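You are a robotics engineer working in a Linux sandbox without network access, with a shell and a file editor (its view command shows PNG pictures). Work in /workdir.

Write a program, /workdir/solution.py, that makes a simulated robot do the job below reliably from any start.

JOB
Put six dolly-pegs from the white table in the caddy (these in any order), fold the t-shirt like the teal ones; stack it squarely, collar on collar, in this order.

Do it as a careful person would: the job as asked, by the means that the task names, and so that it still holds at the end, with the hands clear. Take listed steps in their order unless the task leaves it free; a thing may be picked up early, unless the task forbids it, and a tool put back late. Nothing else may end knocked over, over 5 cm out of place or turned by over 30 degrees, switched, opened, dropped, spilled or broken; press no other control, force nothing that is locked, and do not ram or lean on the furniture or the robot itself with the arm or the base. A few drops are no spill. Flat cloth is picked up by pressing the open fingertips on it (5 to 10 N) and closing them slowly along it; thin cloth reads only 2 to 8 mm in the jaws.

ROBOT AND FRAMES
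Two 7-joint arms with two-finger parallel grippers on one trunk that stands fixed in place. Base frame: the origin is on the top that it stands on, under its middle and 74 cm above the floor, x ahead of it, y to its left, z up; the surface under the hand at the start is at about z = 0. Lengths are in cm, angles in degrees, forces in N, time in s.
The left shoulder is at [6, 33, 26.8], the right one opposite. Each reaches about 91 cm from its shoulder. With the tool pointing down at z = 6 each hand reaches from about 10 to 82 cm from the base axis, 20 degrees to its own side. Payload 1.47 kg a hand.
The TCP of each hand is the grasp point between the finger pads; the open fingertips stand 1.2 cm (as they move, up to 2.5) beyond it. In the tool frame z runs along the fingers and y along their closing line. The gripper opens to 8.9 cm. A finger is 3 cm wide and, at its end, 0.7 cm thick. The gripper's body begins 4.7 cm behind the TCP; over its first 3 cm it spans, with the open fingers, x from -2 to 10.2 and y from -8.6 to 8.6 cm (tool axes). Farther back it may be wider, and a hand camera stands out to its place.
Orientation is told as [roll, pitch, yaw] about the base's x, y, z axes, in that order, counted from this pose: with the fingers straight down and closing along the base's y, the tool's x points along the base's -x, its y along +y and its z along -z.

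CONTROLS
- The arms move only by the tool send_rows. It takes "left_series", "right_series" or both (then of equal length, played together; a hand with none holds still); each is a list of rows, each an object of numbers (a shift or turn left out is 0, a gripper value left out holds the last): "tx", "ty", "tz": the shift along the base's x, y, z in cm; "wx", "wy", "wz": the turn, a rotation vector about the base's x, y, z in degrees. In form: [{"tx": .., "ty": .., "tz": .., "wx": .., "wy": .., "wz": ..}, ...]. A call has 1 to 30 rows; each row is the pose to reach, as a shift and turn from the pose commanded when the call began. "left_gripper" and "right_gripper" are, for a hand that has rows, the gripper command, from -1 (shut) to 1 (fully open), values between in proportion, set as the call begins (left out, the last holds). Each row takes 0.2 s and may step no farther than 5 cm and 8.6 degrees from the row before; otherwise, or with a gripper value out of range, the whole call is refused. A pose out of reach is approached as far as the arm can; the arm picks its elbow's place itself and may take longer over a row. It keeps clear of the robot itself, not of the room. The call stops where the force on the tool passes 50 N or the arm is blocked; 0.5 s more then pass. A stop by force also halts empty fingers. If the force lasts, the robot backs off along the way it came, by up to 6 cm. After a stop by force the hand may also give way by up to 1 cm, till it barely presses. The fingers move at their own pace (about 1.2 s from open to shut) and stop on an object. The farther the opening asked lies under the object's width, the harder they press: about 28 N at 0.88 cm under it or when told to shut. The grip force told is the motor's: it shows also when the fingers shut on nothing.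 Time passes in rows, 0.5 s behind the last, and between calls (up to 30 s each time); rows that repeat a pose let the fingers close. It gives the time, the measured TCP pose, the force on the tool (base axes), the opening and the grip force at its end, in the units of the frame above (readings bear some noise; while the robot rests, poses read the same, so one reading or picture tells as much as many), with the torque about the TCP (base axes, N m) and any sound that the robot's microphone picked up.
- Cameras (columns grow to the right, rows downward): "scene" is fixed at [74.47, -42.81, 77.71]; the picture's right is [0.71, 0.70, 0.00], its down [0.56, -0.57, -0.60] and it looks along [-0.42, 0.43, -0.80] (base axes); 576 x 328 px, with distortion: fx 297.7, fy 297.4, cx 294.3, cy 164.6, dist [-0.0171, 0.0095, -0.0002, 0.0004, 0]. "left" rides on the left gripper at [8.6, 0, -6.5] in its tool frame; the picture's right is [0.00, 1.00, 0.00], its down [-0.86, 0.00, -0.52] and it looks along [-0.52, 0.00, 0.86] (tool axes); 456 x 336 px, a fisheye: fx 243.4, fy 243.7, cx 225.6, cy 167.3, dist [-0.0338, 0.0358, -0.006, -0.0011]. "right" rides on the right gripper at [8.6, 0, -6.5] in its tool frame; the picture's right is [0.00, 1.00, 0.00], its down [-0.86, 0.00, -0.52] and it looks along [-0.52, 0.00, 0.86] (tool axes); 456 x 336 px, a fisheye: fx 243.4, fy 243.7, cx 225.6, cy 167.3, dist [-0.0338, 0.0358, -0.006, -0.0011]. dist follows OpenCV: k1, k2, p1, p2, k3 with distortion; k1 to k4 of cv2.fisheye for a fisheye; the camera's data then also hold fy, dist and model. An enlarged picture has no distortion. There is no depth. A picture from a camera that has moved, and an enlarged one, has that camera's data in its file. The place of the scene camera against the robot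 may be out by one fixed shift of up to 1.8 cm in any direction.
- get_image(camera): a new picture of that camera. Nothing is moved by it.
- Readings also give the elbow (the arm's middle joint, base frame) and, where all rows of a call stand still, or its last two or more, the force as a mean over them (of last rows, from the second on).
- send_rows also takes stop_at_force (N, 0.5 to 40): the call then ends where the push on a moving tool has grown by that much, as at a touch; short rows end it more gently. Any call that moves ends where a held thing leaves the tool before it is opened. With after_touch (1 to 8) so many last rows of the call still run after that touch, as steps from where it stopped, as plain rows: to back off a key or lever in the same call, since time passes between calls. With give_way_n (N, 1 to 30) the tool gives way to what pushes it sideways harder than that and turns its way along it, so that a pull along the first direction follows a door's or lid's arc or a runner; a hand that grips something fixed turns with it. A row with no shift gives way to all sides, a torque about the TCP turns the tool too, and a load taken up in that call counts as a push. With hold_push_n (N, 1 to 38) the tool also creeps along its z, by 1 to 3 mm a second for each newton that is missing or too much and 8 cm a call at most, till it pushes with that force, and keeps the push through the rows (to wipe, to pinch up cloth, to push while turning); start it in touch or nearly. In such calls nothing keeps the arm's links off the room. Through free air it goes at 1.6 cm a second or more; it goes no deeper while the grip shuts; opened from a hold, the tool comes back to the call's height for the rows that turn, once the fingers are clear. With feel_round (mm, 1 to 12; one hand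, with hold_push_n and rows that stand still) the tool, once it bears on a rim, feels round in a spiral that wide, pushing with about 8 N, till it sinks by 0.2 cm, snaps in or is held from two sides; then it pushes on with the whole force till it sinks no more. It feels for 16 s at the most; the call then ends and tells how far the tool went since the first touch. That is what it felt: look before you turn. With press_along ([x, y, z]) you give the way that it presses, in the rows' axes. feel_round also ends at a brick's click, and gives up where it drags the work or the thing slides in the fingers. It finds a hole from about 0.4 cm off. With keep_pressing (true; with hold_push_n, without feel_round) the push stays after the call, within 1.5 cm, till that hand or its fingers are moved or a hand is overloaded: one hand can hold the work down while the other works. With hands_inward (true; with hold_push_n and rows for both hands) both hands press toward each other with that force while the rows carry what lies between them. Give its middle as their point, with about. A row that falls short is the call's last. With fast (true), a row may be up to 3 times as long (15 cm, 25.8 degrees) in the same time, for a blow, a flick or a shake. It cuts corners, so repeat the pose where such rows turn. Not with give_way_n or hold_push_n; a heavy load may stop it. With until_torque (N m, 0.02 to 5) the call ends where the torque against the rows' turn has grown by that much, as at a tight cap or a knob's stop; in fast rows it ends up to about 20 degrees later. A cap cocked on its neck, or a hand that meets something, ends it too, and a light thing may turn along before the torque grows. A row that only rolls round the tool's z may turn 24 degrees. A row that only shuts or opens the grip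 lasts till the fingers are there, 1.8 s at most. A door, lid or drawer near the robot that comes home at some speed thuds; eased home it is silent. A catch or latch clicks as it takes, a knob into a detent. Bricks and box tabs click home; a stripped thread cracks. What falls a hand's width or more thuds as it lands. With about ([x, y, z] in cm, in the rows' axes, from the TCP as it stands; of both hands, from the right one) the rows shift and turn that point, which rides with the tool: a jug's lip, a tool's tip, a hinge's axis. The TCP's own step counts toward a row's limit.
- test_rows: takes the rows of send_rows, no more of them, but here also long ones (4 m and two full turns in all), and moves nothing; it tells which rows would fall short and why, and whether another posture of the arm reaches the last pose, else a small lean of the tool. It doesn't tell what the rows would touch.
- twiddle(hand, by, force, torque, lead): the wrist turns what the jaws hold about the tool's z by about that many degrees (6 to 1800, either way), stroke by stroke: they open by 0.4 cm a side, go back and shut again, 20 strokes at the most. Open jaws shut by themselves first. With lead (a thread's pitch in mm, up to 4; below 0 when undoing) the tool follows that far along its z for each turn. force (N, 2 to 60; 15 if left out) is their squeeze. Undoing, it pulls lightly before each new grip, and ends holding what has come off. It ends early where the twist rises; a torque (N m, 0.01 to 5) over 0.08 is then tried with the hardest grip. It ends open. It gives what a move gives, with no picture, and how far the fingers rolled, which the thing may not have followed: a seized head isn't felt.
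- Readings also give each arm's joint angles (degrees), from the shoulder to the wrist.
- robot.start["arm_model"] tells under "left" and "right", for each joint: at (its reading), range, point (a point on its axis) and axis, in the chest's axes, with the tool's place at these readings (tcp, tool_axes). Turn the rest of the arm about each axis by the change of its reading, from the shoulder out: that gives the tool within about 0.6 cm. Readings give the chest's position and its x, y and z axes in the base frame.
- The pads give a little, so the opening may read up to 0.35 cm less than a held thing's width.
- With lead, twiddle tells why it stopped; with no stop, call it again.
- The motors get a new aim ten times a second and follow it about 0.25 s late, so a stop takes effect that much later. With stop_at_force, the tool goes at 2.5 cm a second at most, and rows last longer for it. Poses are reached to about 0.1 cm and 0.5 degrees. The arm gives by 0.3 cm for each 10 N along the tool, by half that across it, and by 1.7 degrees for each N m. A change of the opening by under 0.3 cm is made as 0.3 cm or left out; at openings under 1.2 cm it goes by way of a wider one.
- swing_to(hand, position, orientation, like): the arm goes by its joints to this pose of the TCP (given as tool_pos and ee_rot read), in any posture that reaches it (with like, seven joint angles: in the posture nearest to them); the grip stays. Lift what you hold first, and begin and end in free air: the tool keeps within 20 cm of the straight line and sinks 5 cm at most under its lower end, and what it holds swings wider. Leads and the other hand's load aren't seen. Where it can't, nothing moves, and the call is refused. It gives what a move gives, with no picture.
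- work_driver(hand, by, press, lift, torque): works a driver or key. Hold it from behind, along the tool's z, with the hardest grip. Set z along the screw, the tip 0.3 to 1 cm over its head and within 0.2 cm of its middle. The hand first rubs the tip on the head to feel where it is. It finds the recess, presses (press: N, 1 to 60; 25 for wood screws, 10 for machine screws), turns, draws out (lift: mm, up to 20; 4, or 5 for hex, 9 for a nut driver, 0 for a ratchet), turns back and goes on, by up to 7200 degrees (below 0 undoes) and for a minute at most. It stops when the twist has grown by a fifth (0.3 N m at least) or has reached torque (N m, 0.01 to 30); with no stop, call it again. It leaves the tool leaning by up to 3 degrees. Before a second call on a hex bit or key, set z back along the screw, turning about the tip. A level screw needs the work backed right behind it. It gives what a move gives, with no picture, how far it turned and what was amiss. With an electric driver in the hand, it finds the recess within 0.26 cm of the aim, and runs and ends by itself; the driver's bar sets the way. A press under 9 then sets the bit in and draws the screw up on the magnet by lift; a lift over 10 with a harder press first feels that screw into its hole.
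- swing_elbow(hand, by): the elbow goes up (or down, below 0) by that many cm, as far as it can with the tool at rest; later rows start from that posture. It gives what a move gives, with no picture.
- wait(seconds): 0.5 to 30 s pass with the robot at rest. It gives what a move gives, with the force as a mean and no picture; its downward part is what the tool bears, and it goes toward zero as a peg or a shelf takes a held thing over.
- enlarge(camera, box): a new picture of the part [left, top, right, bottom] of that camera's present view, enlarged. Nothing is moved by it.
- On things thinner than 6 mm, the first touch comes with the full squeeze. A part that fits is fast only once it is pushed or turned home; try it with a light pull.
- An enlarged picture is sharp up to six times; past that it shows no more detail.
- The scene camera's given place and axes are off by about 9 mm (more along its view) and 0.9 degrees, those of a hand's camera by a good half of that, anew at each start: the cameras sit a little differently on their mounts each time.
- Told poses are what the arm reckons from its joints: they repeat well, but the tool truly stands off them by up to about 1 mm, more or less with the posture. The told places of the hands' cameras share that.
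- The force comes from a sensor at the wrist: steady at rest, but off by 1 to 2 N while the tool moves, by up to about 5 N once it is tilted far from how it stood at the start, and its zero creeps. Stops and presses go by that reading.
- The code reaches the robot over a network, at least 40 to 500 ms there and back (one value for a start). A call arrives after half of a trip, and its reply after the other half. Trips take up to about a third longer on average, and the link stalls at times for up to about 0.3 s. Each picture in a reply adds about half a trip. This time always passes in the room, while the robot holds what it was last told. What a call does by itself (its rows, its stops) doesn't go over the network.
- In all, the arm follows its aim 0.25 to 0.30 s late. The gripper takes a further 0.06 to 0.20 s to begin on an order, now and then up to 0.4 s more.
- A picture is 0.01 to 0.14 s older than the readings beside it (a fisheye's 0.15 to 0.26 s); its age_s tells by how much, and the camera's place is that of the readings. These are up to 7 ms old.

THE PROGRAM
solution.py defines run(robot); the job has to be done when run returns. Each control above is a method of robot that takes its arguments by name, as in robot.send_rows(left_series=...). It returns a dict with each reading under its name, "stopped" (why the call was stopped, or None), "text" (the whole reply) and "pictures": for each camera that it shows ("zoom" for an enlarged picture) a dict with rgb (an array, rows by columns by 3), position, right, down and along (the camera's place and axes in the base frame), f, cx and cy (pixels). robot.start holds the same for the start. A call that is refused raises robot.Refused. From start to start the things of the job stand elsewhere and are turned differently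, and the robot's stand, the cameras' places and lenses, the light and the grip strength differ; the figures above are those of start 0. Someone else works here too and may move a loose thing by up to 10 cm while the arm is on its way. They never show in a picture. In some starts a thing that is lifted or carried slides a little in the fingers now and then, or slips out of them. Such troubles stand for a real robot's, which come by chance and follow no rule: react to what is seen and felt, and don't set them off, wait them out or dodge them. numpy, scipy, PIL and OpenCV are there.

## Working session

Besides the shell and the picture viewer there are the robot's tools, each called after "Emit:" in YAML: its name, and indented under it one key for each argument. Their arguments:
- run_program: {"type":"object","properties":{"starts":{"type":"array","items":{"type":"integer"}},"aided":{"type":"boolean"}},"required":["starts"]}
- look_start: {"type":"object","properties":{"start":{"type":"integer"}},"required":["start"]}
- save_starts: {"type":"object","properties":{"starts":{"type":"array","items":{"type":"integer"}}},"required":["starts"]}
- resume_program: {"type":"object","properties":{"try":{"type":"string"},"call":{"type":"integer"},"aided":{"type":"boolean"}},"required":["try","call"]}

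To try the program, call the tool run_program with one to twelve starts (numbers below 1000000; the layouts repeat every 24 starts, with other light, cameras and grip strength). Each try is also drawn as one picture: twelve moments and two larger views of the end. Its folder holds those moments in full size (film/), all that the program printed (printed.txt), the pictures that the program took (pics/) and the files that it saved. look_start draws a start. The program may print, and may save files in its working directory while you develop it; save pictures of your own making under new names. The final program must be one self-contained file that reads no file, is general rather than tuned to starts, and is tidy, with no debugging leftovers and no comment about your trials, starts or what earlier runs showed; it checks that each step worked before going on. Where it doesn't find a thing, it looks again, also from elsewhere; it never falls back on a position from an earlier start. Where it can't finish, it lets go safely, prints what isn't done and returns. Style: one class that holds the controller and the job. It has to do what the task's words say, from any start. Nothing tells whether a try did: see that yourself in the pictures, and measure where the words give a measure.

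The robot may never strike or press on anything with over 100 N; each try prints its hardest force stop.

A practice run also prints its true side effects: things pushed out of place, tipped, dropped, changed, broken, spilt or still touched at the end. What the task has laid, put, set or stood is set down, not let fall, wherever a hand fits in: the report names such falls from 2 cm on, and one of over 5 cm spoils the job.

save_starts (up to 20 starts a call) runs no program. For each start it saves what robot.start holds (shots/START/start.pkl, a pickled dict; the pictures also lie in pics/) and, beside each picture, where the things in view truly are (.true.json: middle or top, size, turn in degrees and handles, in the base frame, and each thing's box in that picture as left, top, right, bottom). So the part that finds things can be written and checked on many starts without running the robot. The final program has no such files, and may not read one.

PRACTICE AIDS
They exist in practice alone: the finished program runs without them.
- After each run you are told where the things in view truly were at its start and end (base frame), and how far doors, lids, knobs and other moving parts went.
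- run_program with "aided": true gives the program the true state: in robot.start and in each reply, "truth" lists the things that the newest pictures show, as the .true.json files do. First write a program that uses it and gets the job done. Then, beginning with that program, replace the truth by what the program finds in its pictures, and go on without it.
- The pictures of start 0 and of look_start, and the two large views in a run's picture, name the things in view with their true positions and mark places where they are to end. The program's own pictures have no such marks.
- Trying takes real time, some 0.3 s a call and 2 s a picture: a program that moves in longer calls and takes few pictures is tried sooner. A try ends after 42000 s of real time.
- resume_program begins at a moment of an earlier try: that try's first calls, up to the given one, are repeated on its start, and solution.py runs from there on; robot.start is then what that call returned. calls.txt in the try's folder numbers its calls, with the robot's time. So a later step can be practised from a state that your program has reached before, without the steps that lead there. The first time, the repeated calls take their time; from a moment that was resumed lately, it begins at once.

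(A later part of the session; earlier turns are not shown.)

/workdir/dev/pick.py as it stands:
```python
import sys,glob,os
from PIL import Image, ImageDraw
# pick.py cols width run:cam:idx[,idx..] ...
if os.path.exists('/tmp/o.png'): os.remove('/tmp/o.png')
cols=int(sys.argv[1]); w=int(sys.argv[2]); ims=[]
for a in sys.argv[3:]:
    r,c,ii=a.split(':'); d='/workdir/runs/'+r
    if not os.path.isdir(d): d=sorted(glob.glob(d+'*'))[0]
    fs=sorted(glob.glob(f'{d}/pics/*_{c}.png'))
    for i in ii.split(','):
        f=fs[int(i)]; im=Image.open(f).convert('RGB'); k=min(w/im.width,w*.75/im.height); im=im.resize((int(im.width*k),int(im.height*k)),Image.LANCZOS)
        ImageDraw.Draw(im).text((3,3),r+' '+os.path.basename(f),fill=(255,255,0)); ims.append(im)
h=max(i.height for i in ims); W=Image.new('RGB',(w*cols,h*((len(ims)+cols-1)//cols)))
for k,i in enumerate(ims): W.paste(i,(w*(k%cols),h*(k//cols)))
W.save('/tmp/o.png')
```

Emit:
run_program:
  starts: [4,6,8,11,1,16]

```text
start 4: the program crashed; ended at 323 s after 172 calls; force stops 0; side effects: none; picture: runs/013_start4/film.png
truly, at the start (base frame, cm): dolly-peg middle [52.6, -33.0, 0.8], turned 123.0 degrees; caddy top [12.6, -12.8, 0.4], turned 169.0 degrees; dolly-peg middle [38.9, -29.3, 0.8], turned -18.0 degrees; dolly-peg middle [25.6, -20.9, 0.8], turned -9.0 degrees; dolly-peg middle [61.1, -11.1, 0.8], turned 41.0 degrees; dolly-peg middle [61.6, -35.4, 0.8], turned 165.0 degrees; dolly-peg middle [68.7, -22.1, 0.8], turned 17.0 degrees; small orange t-shirt middle [47.2, 19.4, 0.2], its own corners (two of the hem, then the upper outer ends) [[70.6, 3.1, 0.2], [70.0, 36.4, 0.2], [35.3, 44.4, 0.3], [36.2, -6.0, 0.3]], the middle of its top edge [26.9, 19.0, 0.2], 100%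 lying open; caddy middle [12.6, -12.8, 2.5], turned 169.0 degrees
truly, at the end (base frame, cm): dolly-peg middle [12.7, -12.4, 1.2], turned -11.0 degrees; caddy top [12.6, -12.8, 0.4], turned 169.0 degrees; dolly-peg middle [9.5, -11.9, 1.2], turned 169.0 degrees; dolly-peg middle [15.4, -13.1, 1.2], turned -11.0 degrees; dolly-peg middle [12.4, -12.8, 2.8], turned 109.0 degrees; dolly-peg middle [11.5, -9.6, 2.8], turned -71.0 degrees; dolly-peg middle [13.6, -15.6, 2.8], turned 109.0 degrees; small orange t-shirt middle [47.2, 19.4, 0.2], its own corners (two of the hem, then the upper outer ends) [[70.6, 3.1, 0.2], [70.0, 36.4, 0.2], [35.3, 44.4, 0.3], [36.2, -6.0, 0.3]], the middle of its top edge [26.9, 19.0, 0.2], 100% lying open
Traceback (most recent call last):
  File "solution.py", line 1013, in run
    try: _run(robot)
         ~~~~^^^^^^^
  File "solution.py", line 961, in run
    Laundry(robot).work()
    ~~~~~~~~~~~~~~~~~~~^^
  File "solution.py", line 952, in work
    self.fold_sides()
    ~~~~~~~~~~~~~~~^^
  File "solution.py", line 982, in g
    r = f(self, *a, **k)
  File "solution.py", line 903, in fold_sides
    self.hover(holds, 3)
    ~~~~~~~~~~^^^^^^^^^^
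  File "solution.py", line 866, in hover
    raise RuntimeError("the hands could not be brought to the shirt")
RuntimeError: the hands could not be brought to the shirt

start 6: the program crashed; ended at 641 s after 375 calls; force stops 0; side effects: tee pile was pushed out of place; picture: runs/013_start6/film.png
truly, at the start (base frame, cm): dolly-peg middle [46.3, -32.3, 0.8], turned -93.0 degrees; caddy top [25.1, -29.2, 0.4], turned 94.0 degrees; dolly-peg middle [54.6, -13.1, 0.8], turned -83.0 degrees; dolly-peg middle [22.9, -14.5, 0.8], turned -42.0 degrees; dolly-peg middle [48.3, -23.2, 0.8], turned -134.0 degrees; dolly-peg middle [16.6, -6.0, 0.8], turned 41.0 degrees; dolly-peg middle [10.1, -18.5, 0.8], turned -45.0 degrees; small orange t-shirt middle [38.4, 24.0, 0.2], its own corners (two of the hem, then the upper outer ends) [[61.1, 6.8, 0.2], [62.0, 40.0, 0.2], [27.6, 49.5, 0.3], [26.3, -0.9, 0.3]], the middle of its top edge [18.1, 24.5, 0.2], 100% lying open; caddy middle [25.1, -29.2, 2.5], turned 94.0 degrees
truly, at the end (base frame, cm): dolly-peg middle [25.4, -30.0, 1.2], turned 92.0 degrees; caddy top [25.1, -29.3, 0.4], turned 94.0 degrees; dolly-peg middle [25.2, -26.7, 1.2], turned 94.0 degrees; dolly-peg middle [25.7, -32.8, 1.2], turned -86.0 degrees; dolly-peg middle [25.3, -29.5, 2.8], turned 154.0 degrees; dolly-peg middle [22.6, -28.2, 2.8], turned -25.0 degrees; dolly-peg middle [27.7, -30.8, 2.8], turned -26.0 degrees; small orange t-shirt middle [32.8, 45.0, 5.7], its own corners (two of the hem, then the upper outer ends) [[24.5, 36.7, 3.7], [25.6, 50.1, 4.8], [28.1, 43.3, 4.9], [27.3, 49.0, 6.4]], the middle of its top edge [22.4, 43.9, 1.5], 27% lying open; folded teal t-shirt middle [34.7, 45.5, 3.1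], turned 97.0 degrees; folded teal t-shirt middle [33.5, 45.3, 1.0], turned 95.0 degrees
Traceback (most recent call last):
  File "solution.py", line 1013, in run
    try: _run(robot)
         ~~~~^^^^^^^
  File "solution.py", line 961, in run
    Laundry(robot).work()
    ~~~~~~~~~~~~~~~~~~~^^
  File "solution.py", line 955, in work
    self.return_pile()
    ~~~~~~~~~~~~~~~~^^
  File "solution.py", line 982, in g
    r = f(self, *a, **k)
  File "solution.py", line 797, in return_pile
    raise RuntimeError("the pile is not quite back in its place")
RuntimeError: the pile is not quite back in its place

start 8: the program ran to its end; ended at 457 s after 240 calls; force stops 0; side effects: none; picture: runs/013_start8/film.png
truly, at the start (base frame, cm): dolly-peg middle [20.5, -27.6, 0.8], turned -44.0 degrees; caddy top [1.9, -16.1, 0.4], turned -110.0 degrees; dolly-peg middle [51.7, -4.3, 0.8], turned -145.0 degrees; dolly-peg middle [61.6, -24.9, 0.8], turned -94.0 degrees; dolly-peg middle [41.3, -19.5, 0.8], turned 151.0 degrees; dolly-peg middle [26.9, -19.2, 0.8], turned -93.0 degrees; dolly-peg middle [50.1, -31.5, 0.8], turned 56.0 degrees; small orange t-shirt middle [42.2, 23.9, 0.2], its own corners (two of the hem, then the upper outer ends) [[66.0, 8.2, 0.2], [64.6, 41.5, 0.2], [29.6, 48.6, 0.3], [31.8, -1.8, 0.3]], the middle of its top edge [21.9, 23.0, 0.2], 100% lying open
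truly, at the end (base frame, cm): dolly-peg middle [2.8, -13.0, 1.2], turned -110.0 degrees; dolly-peg middle [1.8, -16.2, 2.8], turned -18.0 degrees; dolly-peg middle [4.6, -17.3, 2.8], turned -20.0 degrees; dolly-peg middle [-1.0, -15.3, 2.8], turned 160.0 degrees; small orange t-shirt middle [38.7, 62.7, 5.5], its own corners (two of the hem, then the upper outer ends) [[32.0, 53.8, 4.7], [29.8, 66.3, 5.0], [34.0, 62.0, 5.6], [33.1, 60.3, 6.6]], the middle of its top edge [27.7, 59.5, 4.3], 30% lying open; folded teal t-shirt middle [37.3, 62.7, 3.1], turned 104.0 degrees; folded teal t-shirt middle [36.4, 61.0, 1.0], turned 105.0 degrees

start 11: the program ran to its end; ended at 400 s after 220 calls; force stops 0; side effects: none; picture: runs/013_start11/film.png
truly, at the start (base frame, cm): dolly-peg middle [15.0, -19.3, 0.8], turned -9.0 degrees; caddy top [33.0, -22.1, 0.4], turned 93.0 degrees; dolly-peg middle [42.8, -10.3, 0.8], turned 83.0 degrees; dolly-peg middle [55.2, -7.6, 0.8], turned -45.0 degrees; dolly-peg middle [57.7, -24.8, 0.8], turned -136.0 degrees; dolly-peg middle [47.6, -22.6, 0.8], turned 42.0 degrees; dolly-peg middle [29.5, -38.5, 0.8], turned 15.0 degrees; small orange t-shirt middle [45.4, 19.0, 0.2], its own corners (two of the hem, then the upper outer ends) [[68.5, 2.3, 0.2], [68.5, 35.6, 0.2], [33.9, 44.2, 0.3], [33.9, -6.2, 0.3]], the middle of its top edge [25.1, 19.0, 0.2], 100% lying open; caddy middle [33.0, -22.1, 2.5], turned 93.0 degrees
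truly, at the end (base frame, cm): dolly-peg middle [32.9, -21.8, 1.2], turned -88.0 degrees; caddy top [33.0, -22.1, 0.4], turned 93.0 degrees; dolly-peg middle [32.7, -19.1, 1.2], turned 93.0 degrees; dolly-peg middle [33.1, -25.3, 1.2], turned 92.0 degrees; dolly-peg middle [33.0, -22.4, 2.8], turned -28.0 degrees; dolly-peg middle [30.2, -20.9, 2.8], turned -28.0 degrees; dolly-peg middle [35.6, -23.5, 2.8], turned 153.0 degrees; small orange t-shirt middle [45.2, 62.7, 5.7], its own corners (two of the hem, then the upper outer ends) [[37.8, 60.1, 5.0], [37.6, 66.1, 4.7], [40.6, 61.4, 4.8], [40.3, 67.2, 6.4]], the middle of its top edge [33.3, 64.6, 4.3], 30% lying open; folded teal t-shirt middle [43.7, 63.0, 3.1], turned 83.0 degrees; folded teal t-shirt middle [42.5, 61.9, 1.0], turned 85.0 degrees

start 1: the program crashed; ended at 392 s after 204 calls; force stops 1, the hardest at 52 N; side effects: none; picture: runs/013_start1/film.png
truly, at the start (base frame, cm): dolly-peg middle [24.4, -37.5, 0.8], turned 129.0 degrees; caddy top [29.8, -21.9, 0.4], turned -87.0 degrees; dolly-peg middle [48.0, -25.6, 0.8], turned -155.0 degrees; dolly-peg middle [67.2, -26.4, 0.8], turned 165.0 degrees; dolly-peg middle [56.4, -40.4, 0.8], turned 94.0 degrees; dolly-peg middle [53.3, -32.8, 0.8], turned -90.0 degrees; dolly-peg middle [63.0, -14.9, 0.8], turned -48.0 degrees; small orange t-shirt middle [46.5, 16.4, 0.2], its own corners (two of the hem, then the upper outer ends) [[68.8, -1.4, 0.2], [70.5, 31.9, 0.2], [36.3, 42.2, 0.3], [33.8, -8.2, 0.3]], the middle of its top edge [26.2, 17.5, 0.2], 100% lying open; caddy middle [29.8, -21.9, 2.5], turned -87.0 degrees
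truly, at the end (base frame, cm): dolly-peg middle [29.3, -19.1, 1.2], turned -173.0 degrees; caddy top [29.8, -21.9, 0.4], turned -87.0 degrees; dolly-peg middle [29.8, -24.2, 1.2], turned 84.0 degrees; dolly-peg middle [29.4, -26.7, 1.2], turned 70.0 degrees; dolly-peg middle [29.6, -22.5, 2.8], turned -176.0 degrees; dolly-peg middle [26.5, -22.4, 2.8], turned 3.0 degrees; dolly-peg middle [32.9, -23.3, 2.8], turned -180.0 degrees; small orange t-shirt middle [46.5, 16.4, 0.2], its own corners (two of the hem, then the upper outer ends) [[68.8, -1.4, 0.2], [70.5, 31.9, 0.2], [36.3, 42.2, 0.3], [33.8, -8.2, 0.3]], the middle of its top edge [26.2, 17.5, 0.2], 100% lying open
Traceback (most recent call last):
  File "solution.py", line 1013, in run
    try: _run(robot)
         ~~~~^^^^^^^
  File "solution.py", line 961, in run
    Laundry(robot).work()
    ~~~~~~~~~~~~~~~~~~~^^
  File "solution.py", line 952, in work
    self.fold_sides()
    ~~~~~~~~~~~~~~~^^
  File "solution.py", line 982, in g
    r = f(self, *a, **k)
  File "solution.py", line 903, in fold_sides
    self.hover(holds, 3)
    ~~~~~~~~~~^^^^^^^^^^
  File "solution.py", line 866, in hover
    raise RuntimeError("the hands could not be brought to the shirt")
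RuntimeError: the hands could not be brought to the shirt

start 16: the program ran to its end; ended at 501 s after 272 calls; force stops 0; side effects: none; picture: runs/013_start16/film.png
truly, at the start (base frame, cm): dolly-peg middle [56.9, -24.2, 0.8], turned 99.0 degrees; caddy top [23.0, -33.0, 0.4], turned 109.0 degrees; dolly-peg middle [20.4, -16.8, 0.8], turned -105.0 degrees; dolly-peg middle [53.0, -35.4, 0.8], turned -29.0 degrees; dolly-peg middle [41.6, -23.9, 0.8], turned -161.0 degrees; dolly-peg middle [68.4, -10.6, 0.8], turned -127.0 degrees; dolly-peg middle [68.8, -27.3, 0.8], turned 36.0 degrees; small orange t-shirt middle [39.7, 18.6, 0.2], its own corners (two of the hem, then the upper outer ends) [[63.2, 2.5, 0.2], [62.5, 35.8, 0.2], [27.6, 43.5, 0.3], [28.8, -6.9, 0.3]], the middle of its top edge [19.4, 18.1, 0.2], 100% lying open; caddy middle [23.0, -33.0, 2.5], turned 109.0 degrees
truly, at the end (base frame, cm): dolly-peg middle [24.0, -36.1, 1.2], turned -71.0 degrees; caddy top [23.0, -33.0, 0.4], turned 109.0 degrees; dolly-peg middle [22.9, -33.0, 1.2], turned -71.0 degrees; dolly-peg middle [21.6, -30.4, 1.2], turned 109.0 degrees; dolly-peg middle [22.9, -33.1, 2.8], turned -130.0 degrees; dolly-peg middle [24.9, -30.8, 2.8], turned 50.0 degrees; dolly-peg middle [21.2, -35.4, 2.8], turned -130.0 degrees; small orange t-shirt middle [46.9, 60.5, 5.6], its own corners (two of the hem, then the upper outer ends) [[41.0, 51.6, 5.3], [37.2, 61.5, 5.5], [41.9, 57.7, 5.1], [40.1, 60.0, 6.8]], the middle of its top edge [36.2, 56.5, 4.3], 30% lying open; folded teal t-shirt middle [45.8, 60.2, 3.1], turned 111.0 degrees; folded teal t-shirt middle [45.0, 59.8, 1.0], turned 113.0 degrees; caddy middle [23.0, -33.0, 2.5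], turned 109.0 degrees
```

```bash
cd /workdir; for s in 4 1; do echo == $s; grep -n -A14 "^plan_strip" runs/013_start$s/log.txt | cut -c1-330; done; python3 dev/pick.py 4 456 013_start8:left:-4,-3,-2,-1 013_start11:left:-4,-3,-2,-1 013_start16:left:-4,-3,-2,-1
```

```text
== 4
203:plan_strip [] -> [46.1, 1.6, 61.2] 
204-  swing left [ 35.1  57.4  28.  220.    0.    0. ] ok [-38. -19.  -1. 124.  -0.  76.   0.] 
205-  send 1 3 {} [ 396 t=318] l [  35.1   57.4   28.  -140.     0.1    0.1] F[0.1, 0.2, 0.2] w3.0 g0.2 | r [ 35.2 -57.4  28.  139.9  -0.2   0.2] F[-0.1, 0.5, -0.3] w3.0 g0.0
206-   REFUSED it found no way there; nothing moved
207-   REFUSED it found no way there; nothing moved
208-   REFUSED it found no way there; nothing moved
209-  swing left [ 74.5  10.9  13.7 181.2   0.    0. ] FAILED [ 400 t=322] l [ 42.1  21.4  28.  162.   -0.1   0. ] F[0.2, 0.0, 0.2] w3.0 g0.0 | r [ 35.2 -57.4  28.  139.9  -0.1   0.2] F[0.0, 0.4, -0.4] w3.0 g0.0 [ 17. -19.   1. 124.   0.  76.  -0.] 
210-Traceback (most recent call last):
211-  File "solution.py", line 1013, in run
212-    try: _run(robot)
213-         ~~~~^^^^^^^
214-  File "solution.py", line 961, in run
215-    Laundry(robot).work()
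216-    ~~~~~~~~~~~~~~~~~~~^^
217-  File "solution.py", line 952, in work
== 1
240:plan_strip [] -> [41.3, 13.4, 7.0] 
241-  swing left [ 35.1  57.4  28.  220.    0.    0. ] ok [-38. -19.  -1. 124.  -1.  76.   1.] 
242-  send 1 3 {} [ 463 t=388] l [  35.1   57.4   28.  -139.8    0.    -0.1] F[-0.4, 0.0, 0.1] w2.96 g0.0 | r [ 35.2 -57.4  28.  140.    0.2   0. ] F[-0.1, -0.1, -0.3] w3.04 g0.2
243-   REFUSED it found no way there; nothing moved
244-   REFUSED it found no way there; nothing moved
245-   REFUSED it found no way there; nothing moved
246-  swing left [ 73.    5.8  13.7 177.    0.    0. ] FAILED [ 467 t=392] l [ 41.2  18.7  28.  157.9   0.   -0.1] F[-0.5, 0.0, 0.4] w2.96 g0.0 | r [ 35.2 -57.4  28.  140.    0.2   0. ] F[0.1, -0.1, -0.2] w3.04 g0.1 [ 22. -19.   0. 124.   0.  76.  -0.] 
247-Traceback (most recent call last):
248-  File "solution.py", line 1013, in run
249-    try: _run(robot)
250-         ~~~~^^^^^^^
251-  File "solution.py", line 961, in run
252-    Laundry(robot).work()
253-    ~~~~~~~~~~~~~~~~~~~^^
254-  File "solution.py", line 952, in work
```

View /tmp/o.png

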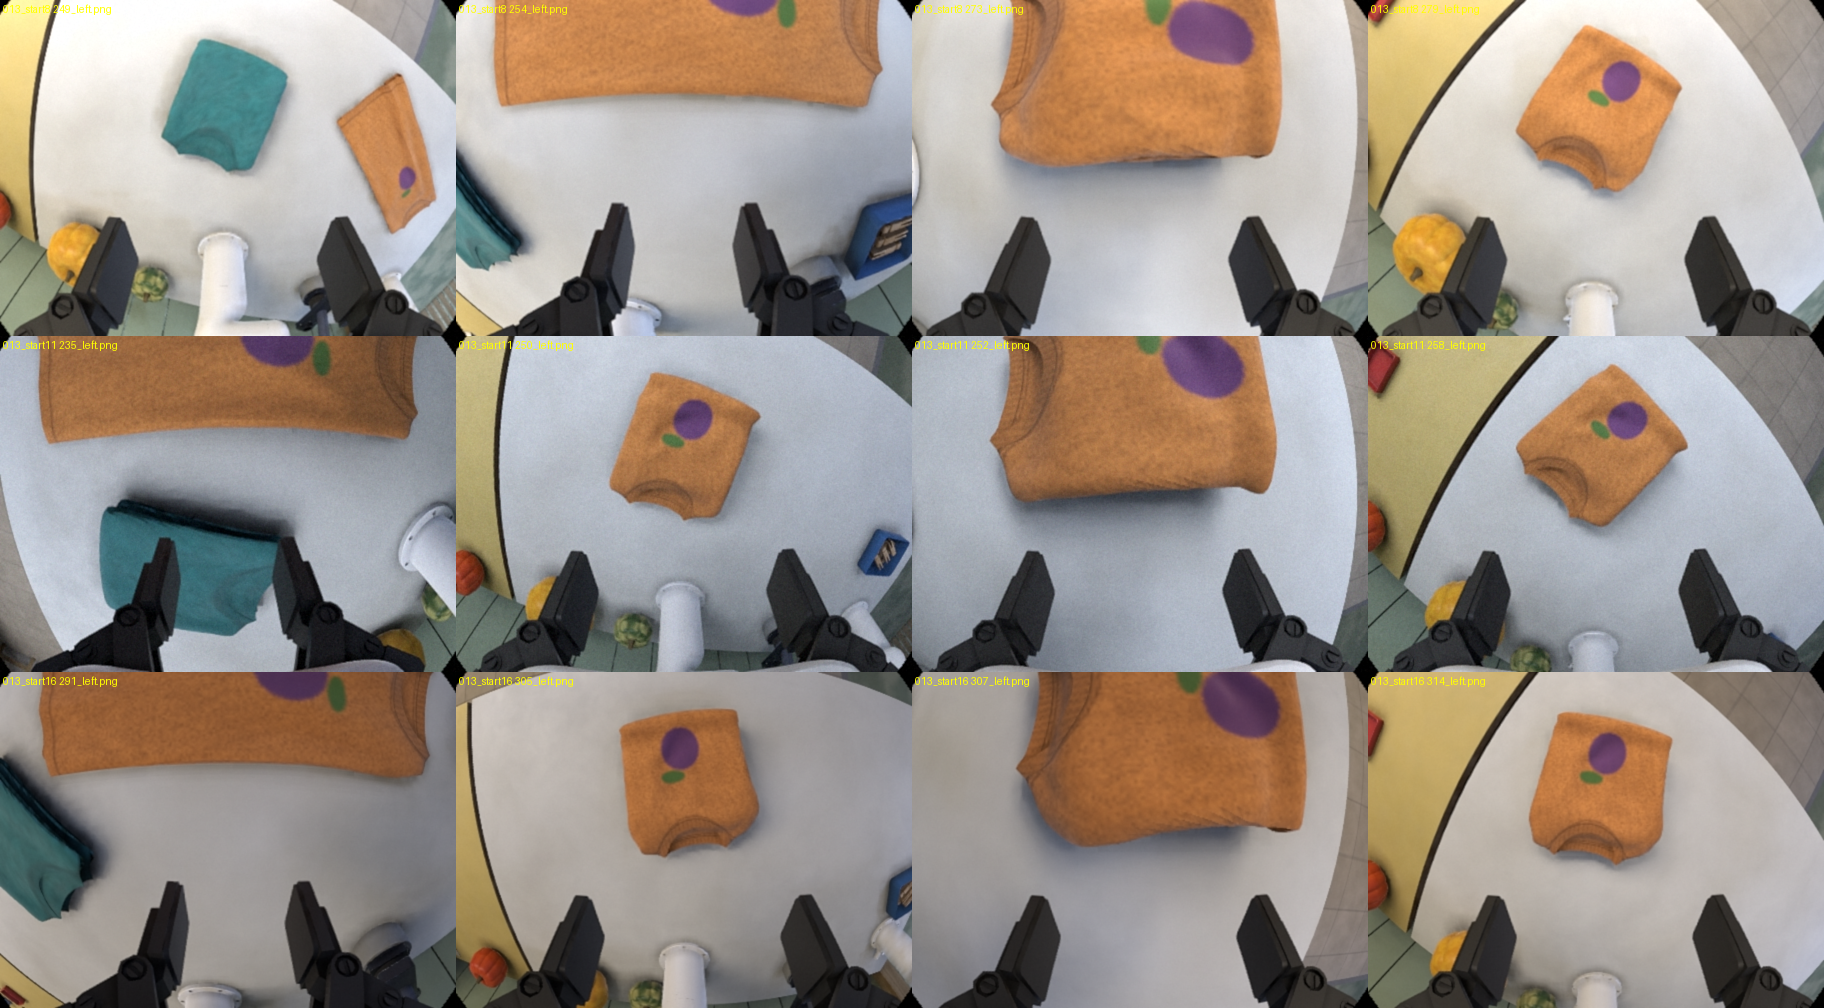

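```bash
cd /workdir; for s in 8 11 16 6; do echo == $s; grep -E "^(measure \['(pile|strip|stack|shirt)|plan_strip|push|pinch|in_place \['(left|right)', '(pile|shirt|strip|stack))" runs/013_start$s/log.txt | sed -E "s/'area.*'place'/P/" | cut -c1-200; done; ls runs/013_start8 runs/013_start8/film
```

```text
== 8
measure ['shirt', [42.8, 24.1], 60] -> {P: [42.82, 24.11, 2.4], 'size': [44.24, 51.04], 'skew': 0.08} 
measure ['pile', [39.4, 64.3], 42] -> {P: [36.84, 63.77, 18.79], 'size': [21.42, 17.64]} 
measure ['shirt', [42.6, 24.1], 60] -> {P: [42.9, 24.27, 2.2], 'size': [44.43, 51.14], 'skew': 0.08} 
plan_strip [] -> [42.9, 0.3, 62.2] 
in_place ['left', 'shirt', 1] -> True 
in_place ['right', 'shirt', 1] -> True 
pinch  -> True 
measure ['strip', [42.9, 0.3, 62.2], 50] -> {P: [43.83, 0.42, 61.58], 'size': [43.54, 19.37]} 
measure ['pile', [36.8, 63.8, 18.8], 42] -> {P: [36.73, 63.73, 18.9], 'size': [21.53, 17.64]} 
in_place ['left', 'pile', 7.2] -> True 
push  -> True 
measure ['pile', [38.0, 45.9, -2.7], 42] -> {P: [39.0, 45.92, -0.04], 'size': [21.3, 17.72]} 
in_place ['left', 'strip', 2] -> True 
pinch  -> True 
measure ['stack', [39.0, 45.9, -0.0], 44] -> {P: [39.08, 46.14, 2.58], 'size': [23.16, 20.95]} 
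in_place ['left', 'stack', 7.2] -> True 
push  -> True 
measure ['stack', [37.3, 64.0, 17.0], 44] -> {P: [37.6, 62.45, 16.02], 'size': [22.82, 21.04]} 
== 11
measure ['shirt', [45.7, 19.6], 60] -> {P: [46.13, 19.27, -0.2], 'size': [44.55, 51.33], 'skew': 0.07} 
measure ['pile', [46.5, 62.7], 42] -> {P: [42.79, 64.07, -7.68], 'size': [21.71, 17.82]} 
measure ['shirt', [45.9, 19.3], 60] -> {P: [46.15, 19.21, 0.0], 'size': [44.52, 51.51], 'skew': 0.08} 
plan_strip [] -> [42.1, 16.2, 10.0] 
in_place ['left', 'shirt', 1] -> True 
in_place ['right', 'shirt', 1] -> True 
pinch  -> True 
measure ['strip', [42.1, 16.2, 10.0], 50] -> {P: [42.27, 15.71, 11.04], 'size': [43.76, 18.42]} 
measure ['pile', [42.8, 64.1, -7.7], 42] -> {P: [42.43, 64.09, -7.68], 'size': [21.75, 17.78]} 
in_place ['left', 'pile', 7.2] -> True 
push  -> True 
measure ['pile', [42.5, 43.1, -7.7], 42] -> {P: [43.05, 43.3, -5.08], 'size': [21.51, 17.88]} 
in_place ['left', 'strip', 2] -> True 
pinch  -> True 
measure ['stack', [43.1, 43.3, -5.1], 44] -> {P: [42.94, 43.27, -4.19], 'size': [22.76, 19.95]} 
in_place ['left', 'stack', 7.2] -> True 
push  -> True 
measure ['stack', [43.0, 64.3, -4.2], 44] -> {P: [43.75, 63.25, -5.27], 'size': [23.17, 20.02]} 
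== 16
measure ['shirt', [39.1, 18.3], 60] -> {P: [40.42, 18.86, 1.4], 'size': [44.55, 51.28], 'skew': 0.07} 
measure ['pile', [46.8, 58.6], 42] -> {P: [46.77, 61.42, 27.31], 'size': [21.7, 17.74]} 
measure ['shirt', [40.2, 18.9], 60] -> {P: [40.27, 18.74, 1.4], 'size': [44.65, 51.23], 'skew': 0.07} 
plan_strip [] -> [44.3, -2.3, 51.4] 
in_place ['left', 'shirt', 1] -> True 
in_place ['right', 'shirt', 1] -> True 
pinch  -> True 
measure ['strip', [44.3, -2.3, 51.4], 50] -> {P: [44.87, -2.3, 52.99], 'size': [43.84, 18.49]} 
measure ['pile', [46.8, 61.4, 27.3], 42] -> {P: [46.73, 61.5, 28.2], 'size': [21.72, 17.68]} 
in_place ['left', 'pile', 7.2] -> True 
push  -> True 
measure ['pile', [45.8, 37.8, -0.6], 42] -> {P: [47.79, 38.1, 2.35], 'size': [21.53, 17.78]} 
in_place ['left', 'pile', 7.2] -> True 
push  -> True 
measure ['pile', [47.9, 35.1, 2.3], 42] -> {P: [48.34, 35.34, 5.04], 'size': [21.44, 17.78]} 
in_place ['left', 'pile', 7.2] -> True 
push  -> True 
measure ['pile', [48.6, 32.3, 5.0], 42] -> {P: [48.99, 32.71, 8.0], 'size': [21.56, 17.75]} 
in_place ['left', 'strip', 2] -> True 
pinch  -> True 
measure ['stack', [49.0, 32.7, 8.0], 44] -> {P: [49.15, 32.67, 10.49], 'size': [22.7, 21.42]} 
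in_place ['left', 'stack', 7.2] -> True 
push  -> True 
measure ['stack', [47.0, 61.5, 22.1], 44] -> {P: [46.08, 60.33, 24.77], 'size': [22.97, 21.49]} 
== 6
measure ['shirt', [38.7, 24.6], 60] -> {P: [39.23, 24.0, -1.4], 'size': [44.39, 51.13], 'skew': 0.07} 
measure ['pile', [40.8, 61.8], 42] -> {P: [37.97, 62.27, -12.19], 'size': [21.42, 17.83]} 
measure ['shirt', [39.0, 24.0], 60] -> {P: [39.22, 24.03, -1.4], 'size': [44.36, 51.05], 'skew': 0.07} 
plan_strip [] -> [43.2, 3.0, 68.6] 
in_place ['left', 'shirt', 1] -> True 
in_place ['right', 'shirt', 1] -> True 
pinch  -> True 
measure ['strip', [43.2, 3.0, 68.6], 50] -> {P: [43.86, 3.01, 70.04], 'size': [43.81, 18.56]} 
measure ['pile', [38.0, 62.3, -12.2], 42] -> {P: [37.82, 62.33, -11.98], 'size': [21.52, 17.81]} 
in_place ['left', 'pile', 7.2] -> True 
push  -> True 
measure ['pile', [33.2, 48.1, 0.0], 42] -> {P: [34.45, 48.29, 3.57], 'size': [21.39, 18.03]} 
in_place ['left', 'pile', 7.2] -> True 
push  -> True 
measure ['pile', [34.6, 45.3, 3.6], 42] -> {P: [35.07, 45.41, 6.74], 'size': [21.32, 17.8]} 
in_place ['left', 'strip', 2] -> True 
pinch  -> True 
measure ['stack', [35.1, 45.4, 6.7], 44] -> {P: [32.78, 44.9, 8.09], 'size': [21.22, 19.43]} 
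push  -> False 
measure ['stack', [32.8, 44.9, 8.1], 44] -> {P: [32.67, 44.78, 7.22], 'size': [21.37, 19.45]} 
push  -> False 
measure ['stack', [32.7, 44.8, 7.2], 44] -> {P: [32.6, 44.73, 6.63], 'size': [21.42, 19.46]} 
push  -> False 
measure ['stack', [32.6, 44.7, 6.6], 44] -> {P: [32.66, 44.78, 7.3], 'size': [21.43, 19.43]} 
push  -> False 
measure ['stack', [32.7, 44.8, 7.3], 44] -> {P: [32.73, 44.78, 7.24], 'size': [21.41, 19.42]} 
push  -> False 
measure ['stack', [32.7, 44.8, 7.2], 44] -> {P: [32.67, 44.78, 7.4], 'size': [21.38, 19.43]} 
runs/013_start8:
calls.txt
film
film.png
log.txt
pics
printed.txt
solution.py

runs/013_start8/film:
00_0s.png
01_26s.png
02_49s.png
03_69s.png
04_95s.png
05_127s.png
06_162s.png
07_205s.png
08_261s.png
09_309s.png
10_386s.png
11_457s.png
```

View /workdir/runs/013_start8/film.png

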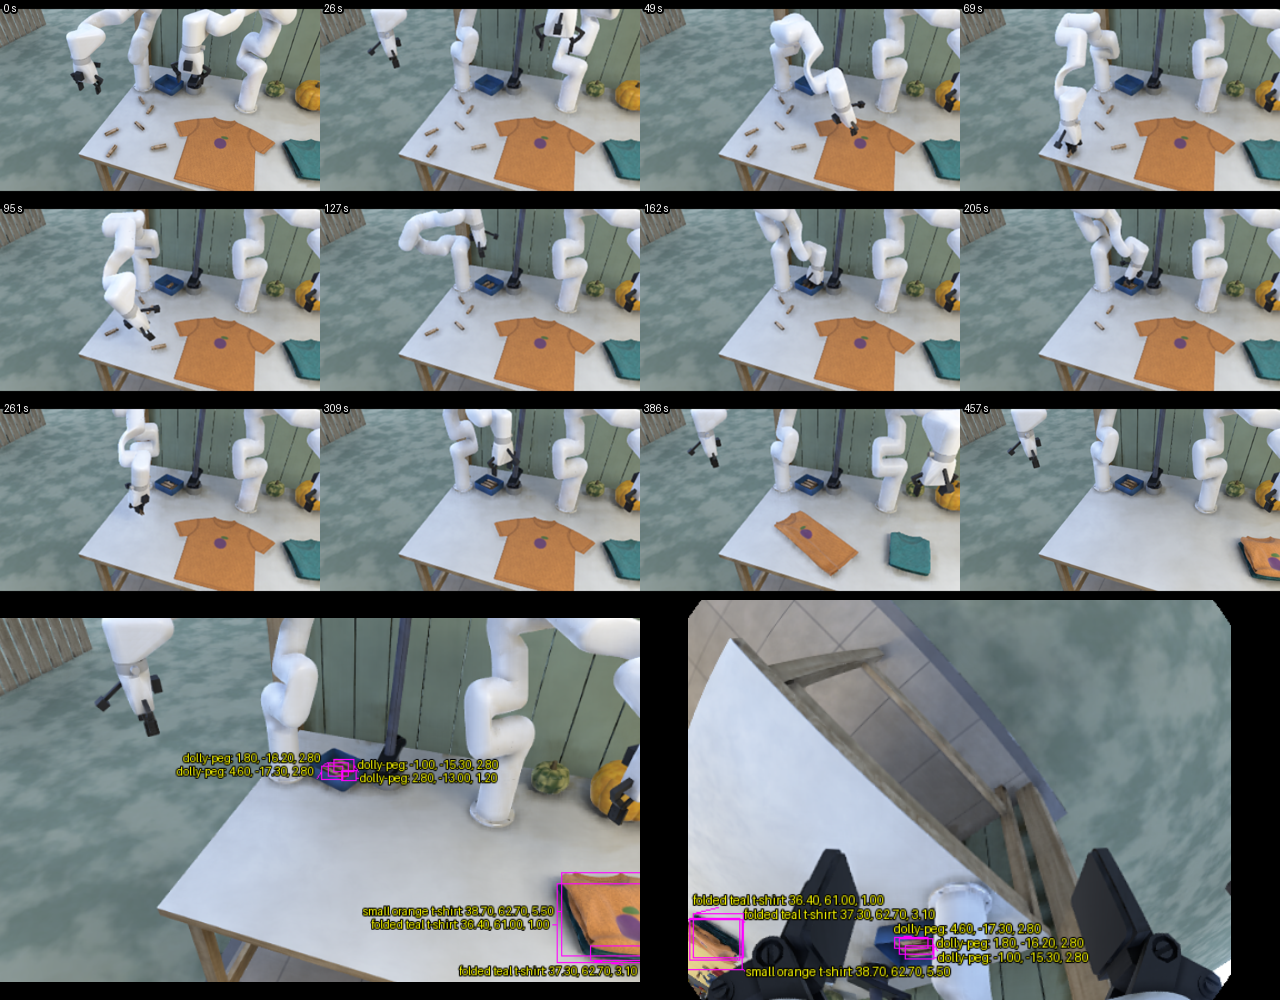

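```bash
cd /workdir; cat dev/cam.py; cat /tmp/m.py; grep -n "pic\|^measure" runs/013_start6/log.txt | tail -32 | cut -c1-80; grep -A40 "^pinch" runs/013_start6/log.txt | tail -38 | cut -c1-260
```

```text
import numpy as np, cv2, json, pickle
from PIL import Image
def project(p, P):
    P=np.asarray(P,float); d=P-np.asarray(p['position'])
    x=d@np.asarray(p['right']); y=d@np.asarray(p['down']); z=d@np.asarray(p['along'])
    f=p['f']; fy=p.get('fy',f); m=p.get('model')
    if m=='fisheye':
        r=np.hypot(x,y)+1e-9; th=np.arctan2(r,z); k=p['dist']
        td=th*(1+k[0]*th**2+k[1]*th**4+k[2]*th**6+k[3]*th**8)
        u=x/r*td; v=y/r*td
        u=np.where(th<1.3,u,1e3)
    else:
        zz=np.where(z>1e-3,z,1e-3); a=x/zz; b=y/zz; u,v=a,b
        if m=='radial':
            k=p['dist']; r2=a*a+b*b; g=1+k[0]*r2+k[1]*r2**2+k[4]*r2**3
            u=a*g+2*k[2]*a*b+k[3]*(r2+2*a*a); v=b*g+k[2]*(r2+2*b*b)+2*k[3]*a*b
            u=np.where(r2<4,u,1e3)
    return np.stack([f*u+p['cx'],fy*v+p['cy']],-1)
def ortho(p,x0,x1,y0,y1,s=8,z=0):
    # rows: x increasing downward ; cols: y increasing to the right
    X,Y=np.meshgrid(np.arange(x0,x1,1/s),np.arange(y0,y1,1/s),indexing='ij')
    uv=project(p,np.stack([X,Y,np.full_like(X,z)],-1)).astype(np.float32)
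    return cv2.remap(p['rgb'],uv[...,0],uv[...,1],cv2.INTER_CUBIC)
def grid(im,x0,x1,y0,y1,s,step=10):
    im=im.copy()
    for x in range(int(np.ceil(x0/step))*step,int(x1),step):
        r=int((x-x0)*s); im[r,::4]=(255,255,0); cv2.putText(im,str(x),(0,r-2),0,.4,(255,0,0))
    for y in range(int(np.ceil(y0/step))*step,int(y1),step):
        c=int((y-y0)*s); im[::4,c]=(255,255,0); cv2.putText(im,str(y),(c+2,10),0,.4,(255,0,0))
    return im
def load(png):
    p=json.load(open(png[:-4]+'.json')); p['rgb']=np.array(Image.open(png).convert('RGB')); return p
import sys,json,glob,numpy as np,cv2
sys.path.insert(0,'/workdir')
src=''.join(open(f).read() for f in sorted(glob.glob('/workdir/src/[1-6]_*.py')))
exec(src)
from PIL import Image
def load(f):
    p=json.load(open(f.replace('.png','.json'))); p['rgb']=np.array(Image.open(f).convert('RGB')); return p
if __name__=='__main__':
    out=[]
    for f in ['011_start8/pics/103_right.png','011_start19/pics/144_right.png','011_start19/pics/147_right.png','011_start8/pics/106_right.png']:
        p=Laundry.classify('right',load('/workdir/runs/'+f))
        rgb = cv2.GaussianBlur(cv2.resize(p["rgb"].astype(np.float32), None, fx=2, fy=2), (0, 0), 1.4)
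        sample = rgb[::6, ::6].reshape(-1, 3)
        grey = sample[sample.min(1) > 0.72 * sample.max(1)]
        white = np.median(grey[grey.sum(1) >= 0.8 * np.percentile(grey.sum(1), 95)], 0)
        tone = np.log((rgb + 4) / (white + 4))
        red, blue, light = tone[..., 0] - tone[..., 1], tone[..., 2] - tone[..., 1], tone.mean(2)
        n,lab,st,_=cv2.connectedComponentsWithStats(p['caddy'])
        for i in np.argsort(-st[:,4])[1:5]:
            m=lab==i; print(f,st[i],'red',np.percentile(red[m],[1,50,99]).round(2),'blue',np.percentile(blue[m],[1,50,99]).round(2),'b-r',np.percentile((blue-red)[m],[1,5,50,99]).round(2),'light',np.percentile(light[m],[1,50,99]).round(2))
        o=rgb.copy(); o[p['caddy']>0]=o[p['caddy']>0]*.5+[128,0,0]; out.append(o.astype(np.uint8))
    Image.fromarray(np.vstack([np.hstack(out[:2]),np.hstack(out[2:])])).resize((1200,884)).save('/tmp/o.png')
307:  pic left 48
309:  pic left 49
312:  pic left 50
313:measure ['pile', [40.8, 61.8], 42] -> {'area': 341.74, 'whole': 1.0, 'centre
315:  pic left 51
317:  pic left 52
318:measure ['shirt', [39.0, 24.0], 60] -> {'area': 1551.54, 'whole': 1.0, 'cent
325:  pic left 53
327:  pic right 54
341:  pic left 55
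342:measure ['strip', [43.2, 3.0, 68.6], 50] -> {'area': 772.88, 'whole': 1.0, '
345:  pic left 56
346:measure ['pile', [38.0, 62.3, -12.2], 42] -> {'area': 342.22, 'whole': 1.0, 
349:  pic left 57
357:  pic left 58
358:measure ['pile', [33.2, 48.1, 0.0], 42] -> {'area': 339.34, 'whole': 1.0, 'c
361:  pic left 59
369:  pic left 60
370:measure ['pile', [34.6, 45.3, 3.6], 42] -> {'area': 337.75, 'whole': 1.0, 'c
376:  pic left 61
402:  pic right 62
403:measure ['stack', [35.1, 45.4, 6.7], 44] -> {'area': 367.62, 'whole': 1.0, '
419:  pic right 63
420:measure ['stack', [32.8, 44.9, 8.1], 44] -> {'area': 371.31, 'whole': 1.0, '
435:  pic right 64
436:measure ['stack', [32.7, 44.8, 7.2], 44] -> {'area': 371.61, 'whole': 1.0, '
451:  pic right 65
452:measure ['stack', [32.6, 44.7, 6.6], 44] -> {'area': 371.41, 'whole': 1.0, '
467:  pic right 66
468:measure ['stack', [32.7, 44.8, 7.3], 44] -> {'area': 371.16, 'whole': 1.0, '
483:  pic right 67
484:measure ['stack', [32.7, 44.8, 7.2], 44] -> {'area': 370.92, 'whole': 1.0, '
  send 11 None {} [2064 t=583] l [36.3 53.5 12.  96.7 30.   0.9] F[0.8, -1.2, -0.1] w0.52 g28.0 | r [ 38.1  38.   12.2  96.6 -30.   -0.3] F[1.6, 1.4, 0.2] w0.63 g15.9 STOP stopped in row 10 (left hand): the arm was blocked (forearm on something outside); the c
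  send 1 3.0 {} [2096 t=585] l [36.4 53.5 12.1 96.7 29.8  0.4] F[0.3, 0.3, 0.1] w3.0 g0.1 | r [ 38.1  38.   12.1  96.9 -30.   -0.2] F[0.8, 0.0, 0.8] w3.03 g0.1 STOP stopped in row 1 (left hand): the arm was blocked (forearm on something outside); the commanded
  send 5 None {} [2124 t=586] l [37.3 53.5 26.1 96.6 29.8  0.4] F[0.4, 0.4, 0.1] w3.0 g0.0 | r [ 39.   38.2  25.9  96.8 -29.9  -0.2] F[1.2, 0.9, -0.1] w3.03 g0.2
  send 1 8.9 {} [2126 t=588] l [37.3 53.5 26.1 96.6 29.8  0.4] F[0.5, 0.3, -0.3] w8.88 g0.0 | r [ 39.   38.1  26.1  96.9 -30.   -0.2] F[0.9, 0.3, 0.6] w3.03 g0.1
  swing right [ 35.1 -57.4  28.  140.    0.    0. ] ok [-39. -20.  -1. 124.  -0.  76.   0.] 
  swing left [ 38.5  46.9  34.7 203.1   1.7   0. ] FAILED [2130 t=592] l [37.3 53.5 26.1 96.6 29.8  0.4] F[0.2, 0.6, -0.3] w8.88 g0.0 | r [ 35.  -57.4  28.  140.1   0.1  -0.2] F[0.6, 0.3, 1.0] w3.03 g0.0 [ 66. -85. -61. 110. -43. 108. -70.] 
  swing left [ 37.3  46.4  36.  203.1  -6.3   0. ] FAILED [2130 t=592] l [37.3 53.5 26.1 96.6 29.8  0.4] F[0.2, 0.6, -0.3] w8.88 g0.0 | r [ 35.  -57.4  28.  140.1   0.1  -0.2] F[0.6, 0.3, 1.0] w3.03 g0.0 [ 66. -85. -61. 110. -43. 108. -70.] 
  swing left [ 41.5  48.1  35.5 203.1  -3.    0. ] FAILED [2130 t=592] l [37.3 53.5 26.1 96.6 29.8  0.4] F[0.2, 0.6, -0.3] w8.88 g0.0 | r [ 35.  -57.4  28.  140.1   0.1  -0.2] F[0.6, 0.3, 1.0] w3.03 g0.0 [ 66. -85. -61. 110. -43. 108. -70.] 
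  swing left [ 34.5  45.1  39.5 203.1  -0.4   0. ] FAILED [2130 t=592] l [37.3 53.5 26.1 96.6 29.8  0.4] F[0.2, 0.6, -0.3] w8.88 g0.0 | r [ 35.  -57.4  28.  140.1   0.1  -0.2] F[0.6, 0.3, 1.0] w3.03 g0.0 [ 66. -85. -61. 110. -43. 108. -70.] 
  swing left [ 38.7  46.9  39.  203.1   3.1   0. ] FAILED [2130 t=592] l [37.3 53.5 26.1 96.6 29.8  0.4] F[0.2, 0.6, -0.3] w8.88 g0.0 | r [ 35.  -57.4  28.  140.1   0.1  -0.2] F[0.6, 0.3, 1.0] w3.03 g0.0 [ 66. -85. -61. 110. -43. 108. -70.] 
  swing left [ 37.5  46.5  40.2 203.1  -4.9   0. ] FAILED [2130 t=592] l [37.3 53.5 26.1 96.6 29.8  0.4] F[0.2, 0.6, -0.3] w8.88 g0.0 | r [ 35.  -57.4  28.  140.1   0.1  -0.2] F[0.6, 0.3, 1.0] w3.03 g0.0 [ 66. -85. -61. 110. -43. 108. -70.] 
  swing left [ 32.8  48.8  42.  163.1  13.7   0. ] FAILED [2130 t=592] l [37.3 53.5 26.1 96.6 29.8  0.4] F[0.2, 0.6, -0.3] w8.88 g0.0 | r [ 35.  -57.4  28.  140.1   0.1  -0.2] F[0.6, 0.3, 1.0] w3.03 g0.0 [ 66. -85. -61. 110. -43. 108. -70.] 
  swing left [ 23.6  43.5  41.1 163.1  23.6   0. ] FAILED [2130 t=592] l [37.3 53.5 26.1 96.6 29.8  0.4] F[0.2, 0.6, -0.3] w8.88 g0.0 | r [ 35.  -57.4  28.  140.1   0.1  -0.2] F[0.6, 0.3, 1.0] w3.03 g0.0 [ 66. -85. -61. 110. -43. 108. -70.] 
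  swing left [ 31.4  49.2  43.  163.1   5.7   0. ] FAILED [2130 t=592] l [37.3 53.5 26.1 96.6 29.8  0.4] F[0.2, 0.6, -0.3] w8.88 g0.0 | r [ 35.  -57.4  28.  140.1   0.1  -0.2] F[0.6, 0.3, 1.0] w3.03 g0.0 [ 66. -85. -61. 110. -43. 108. -70.] 
  send 1 8.9 {} [2132 t=594] l [37.3 53.5 26.1 96.6 29.8  0.4] F[0.6, 0.7, -0.2] w8.88 g0.2 | r [ 35.1 -57.4  28.  140.1   0.1  -0.2] F[0.4, 0.4, 1.0] w8.88 g0.0
  swing left [ 35.1  57.4  28.  220.    0.    0. ] FAILED [2132 t=594] l [37.3 53.5 26.1 96.6 29.8  0.4] F[0.6, 0.7, -0.2] w8.88 g0.2 | r [ 35.1 -57.4  28.  140.1   0.1  -0.2] F[0.4, 0.4, 1.0] w8.88 g0.0 [ 66. -85. -61. 110. -43. 108. -70.] 
  swing right [ 31.   34.4  36.5 249.7  26.4   0. ] ok [68. 29.  2. 62. -1. 63.  0.] 
  pic right 62
measure ['stack', [35.1, 45.4, 6.7], 44] -> {'area': 367.62, 'whole': 1.0, 'centre': [32.69, 45.15], 'place': [32.78, 44.9, 8.09], 'size': [21.22, 19.43]} 
fold_onto_pile [] -> None 
  swing right [ 35.1 -57.4  28.  140.    0.    0. ] ok [-39. -19.  -1. 124.  -0.  76.   1.] 
  swing left [ 31.3  31.8  10.9 278.1  25.    0. ] FAILED [2141 t=603] l [37.3 53.5 26.1 96.6 29.8  0.4] F[0.4, 0.4, -0.2] w8.88 g0.1 | r [ 35.2 -57.4  28.  139.9   0.    0. ] F[0.1, 0.2, 0.6] w8.88 g0.1 [ 66. -85. -61. 110. -43. 108. -70.] 
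push  -> False 
  swing left [ 36.1  46.4  34.7 204.    1.7   0. ] FAILED [2141 t=603] l [37.3 53.5 26.1 96.6 29.8  0.4] F[0.4, 0.4, -0.2] w8.88 g0.1 | r [ 35.2 -57.4  28.  139.9   0.    0. ] F[0.1, 0.2, 0.6] w8.88 g0.1 [ 66. -85. -61. 110. -43. 108. -70.] 
  swing left [ 35.   45.9  36.  204.   -6.3   0. ] FAILED [2141 t=603] l [37.3 53.5 26.1 96.6 29.8  0.4] F[0.4, 0.4, -0.2] w8.88 g0.1 | r [ 35.2 -57.4  28.  139.9   0.    0. ] F[0.1, 0.2, 0.6] w8.88 g0.1 [ 66. -85. -61. 110. -43. 108. -70.] 
  swing left [ 39.1  47.7  35.5 204.   -3.    0. ] FAILED [2141 t=603] l [37.3 53.5 26.1 96.6 29.8  0.4] F[0.4, 0.4, -0.2] w8.88 g0.1 | r [ 35.2 -57.4  28.  139.9   0.    0. ] F[0.1, 0.2, 0.6] w8.88 g0.1 [ 66. -85. -61. 110. -43. 108. -70.] 
  swing left [ 36.3  46.5  39.  204.    3.1   0. ] FAILED [2141 t=603] l [37.3 53.5 26.1 96.6 29.8  0.4] F[0.4, 0.4, -0.2] w8.88 g0.1 | r [ 35.2 -57.4  28.  139.9   0.    0. ] F[0.1, 0.2, 0.6] w8.88 g0.1 [ 66. -85. -61. 110. -43. 108. -70.] 
  swing left [ 35.2  46.   40.2 204.   -4.9   0. ] FAILED [2141 t=603] l [37.3 53.5 26.1 96.6 29.8  0.4] F[0.4, 0.4, -0.2] w8.88 g0.1 | r [ 35.2 -57.4  28.  139.9   0.    0. ] F[0.1, 0.2, 0.6] w8.88 g0.1 [ 66. -85. -61. 110. -43. 108. -70.] 
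  swing left [ 39.4  47.8  39.6 204.   -1.3   0. ] FAILED [2141 t=603] l [37.3 53.5 26.1 96.6 29.8  0.4] F[0.4, 0.4, -0.2] w8.88 g0.1 | r [ 35.2 -57.4  28.  139.9   0.    0. ] F[0.1, 0.2, 0.6] w8.88 g0.1 [ 66. -85. -61. 110. -43. 108. -70.] 
  swing left [ 24.4  44.6  41.4 164.   20.3   0. ] FAILED [2141 t=603] l [37.3 53.5 26.1 96.6 29.8  0.4] F[0.4, 0.4, -0.2] w8.88 g0.1 | r [ 35.2 -57.4  28.  139.9   0.    0. ] F[0.1, 0.2, 0.6] w8.88 g0.1 [ 66. -85. -61. 110. -43. 108. -70.] 
  swing left [ 21.4  42.8  41.1 164.   23.6   0. ] FAILED [2141 t=603] l [37.3 53.5 26.1 96.6 29.8  0.4] F[0.4, 0.4, -0.2] w8.88 g0.1 | r [ 35.2 -57.4  28.  139.9   0.    0. ] F[0.1, 0.2, 0.6] w8.88 g0.1 [ 66. -85. -61. 110. -43. 108. -70.] 
  swing left [ 29.1  48.6  43.  164.    5.7   0. ] FAILED [2141 t=603] l [37.3 53.5 26.1 96.6 29.8  0.4] F[0.4, 0.4, -0.2] w8.88 g0.1 | r [ 35.2 -57.4  28.  139.9   0.    0. ] F[0.1, 0.2, 0.6] w8.88 g0.1 [ 66. -85. -61. 110. -43. 108. -70.] 
  swing left [ 35.1  57.4  28.  220.    0.    0. ] FAILED [2141 t=603] l [37.3 53.5 26.1 96.6 29.8  0.4] F[0.4, 0.4, -0.2] w8.88 g0.1 | r [ 35.2 -57.4  28.  139.9   0.    0. ] F[0.1, 0.2, 0.6] w8.88 g0.1 [ 66. -85. -61. 110. -43. 108. -70.] 
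  swing right [ 29.   33.8  36.5 251.   26.4   0. ] ok [70. 25.  1. 67. -1. 61.  0.] 
  pic right 63
measure ['stack', [32.8, 44.9, 8.1], 44] -> {'area': 371.31, 'whole': 1.0, 'centre': [32.65, 45.12], 'place': [32.67, 44.78, 7.22], 'size': [21.37, 19.45]} 
  swing right [ 35.1 -57.4  28.  140.    0.    0. ] ok [-38. -19.  -2. 124.  -0.  75.   1.] 
  swing left [ 31.   31.7  10.9 277.2  25.    0. ] FAILED [2150 t=611] l [37.3 53.5 26.1 96.6 29.8  0.4] F[0.5, 0.5, -0.3] w8.88 g0.1 | r [ 35.1 -57.5  28.  139.8   0.1  -0.2] F[0.3, 0.6, 0.3] w8.88 g0.0 [ 66. -85. -61. 110. -43. 108. -70.] 
```

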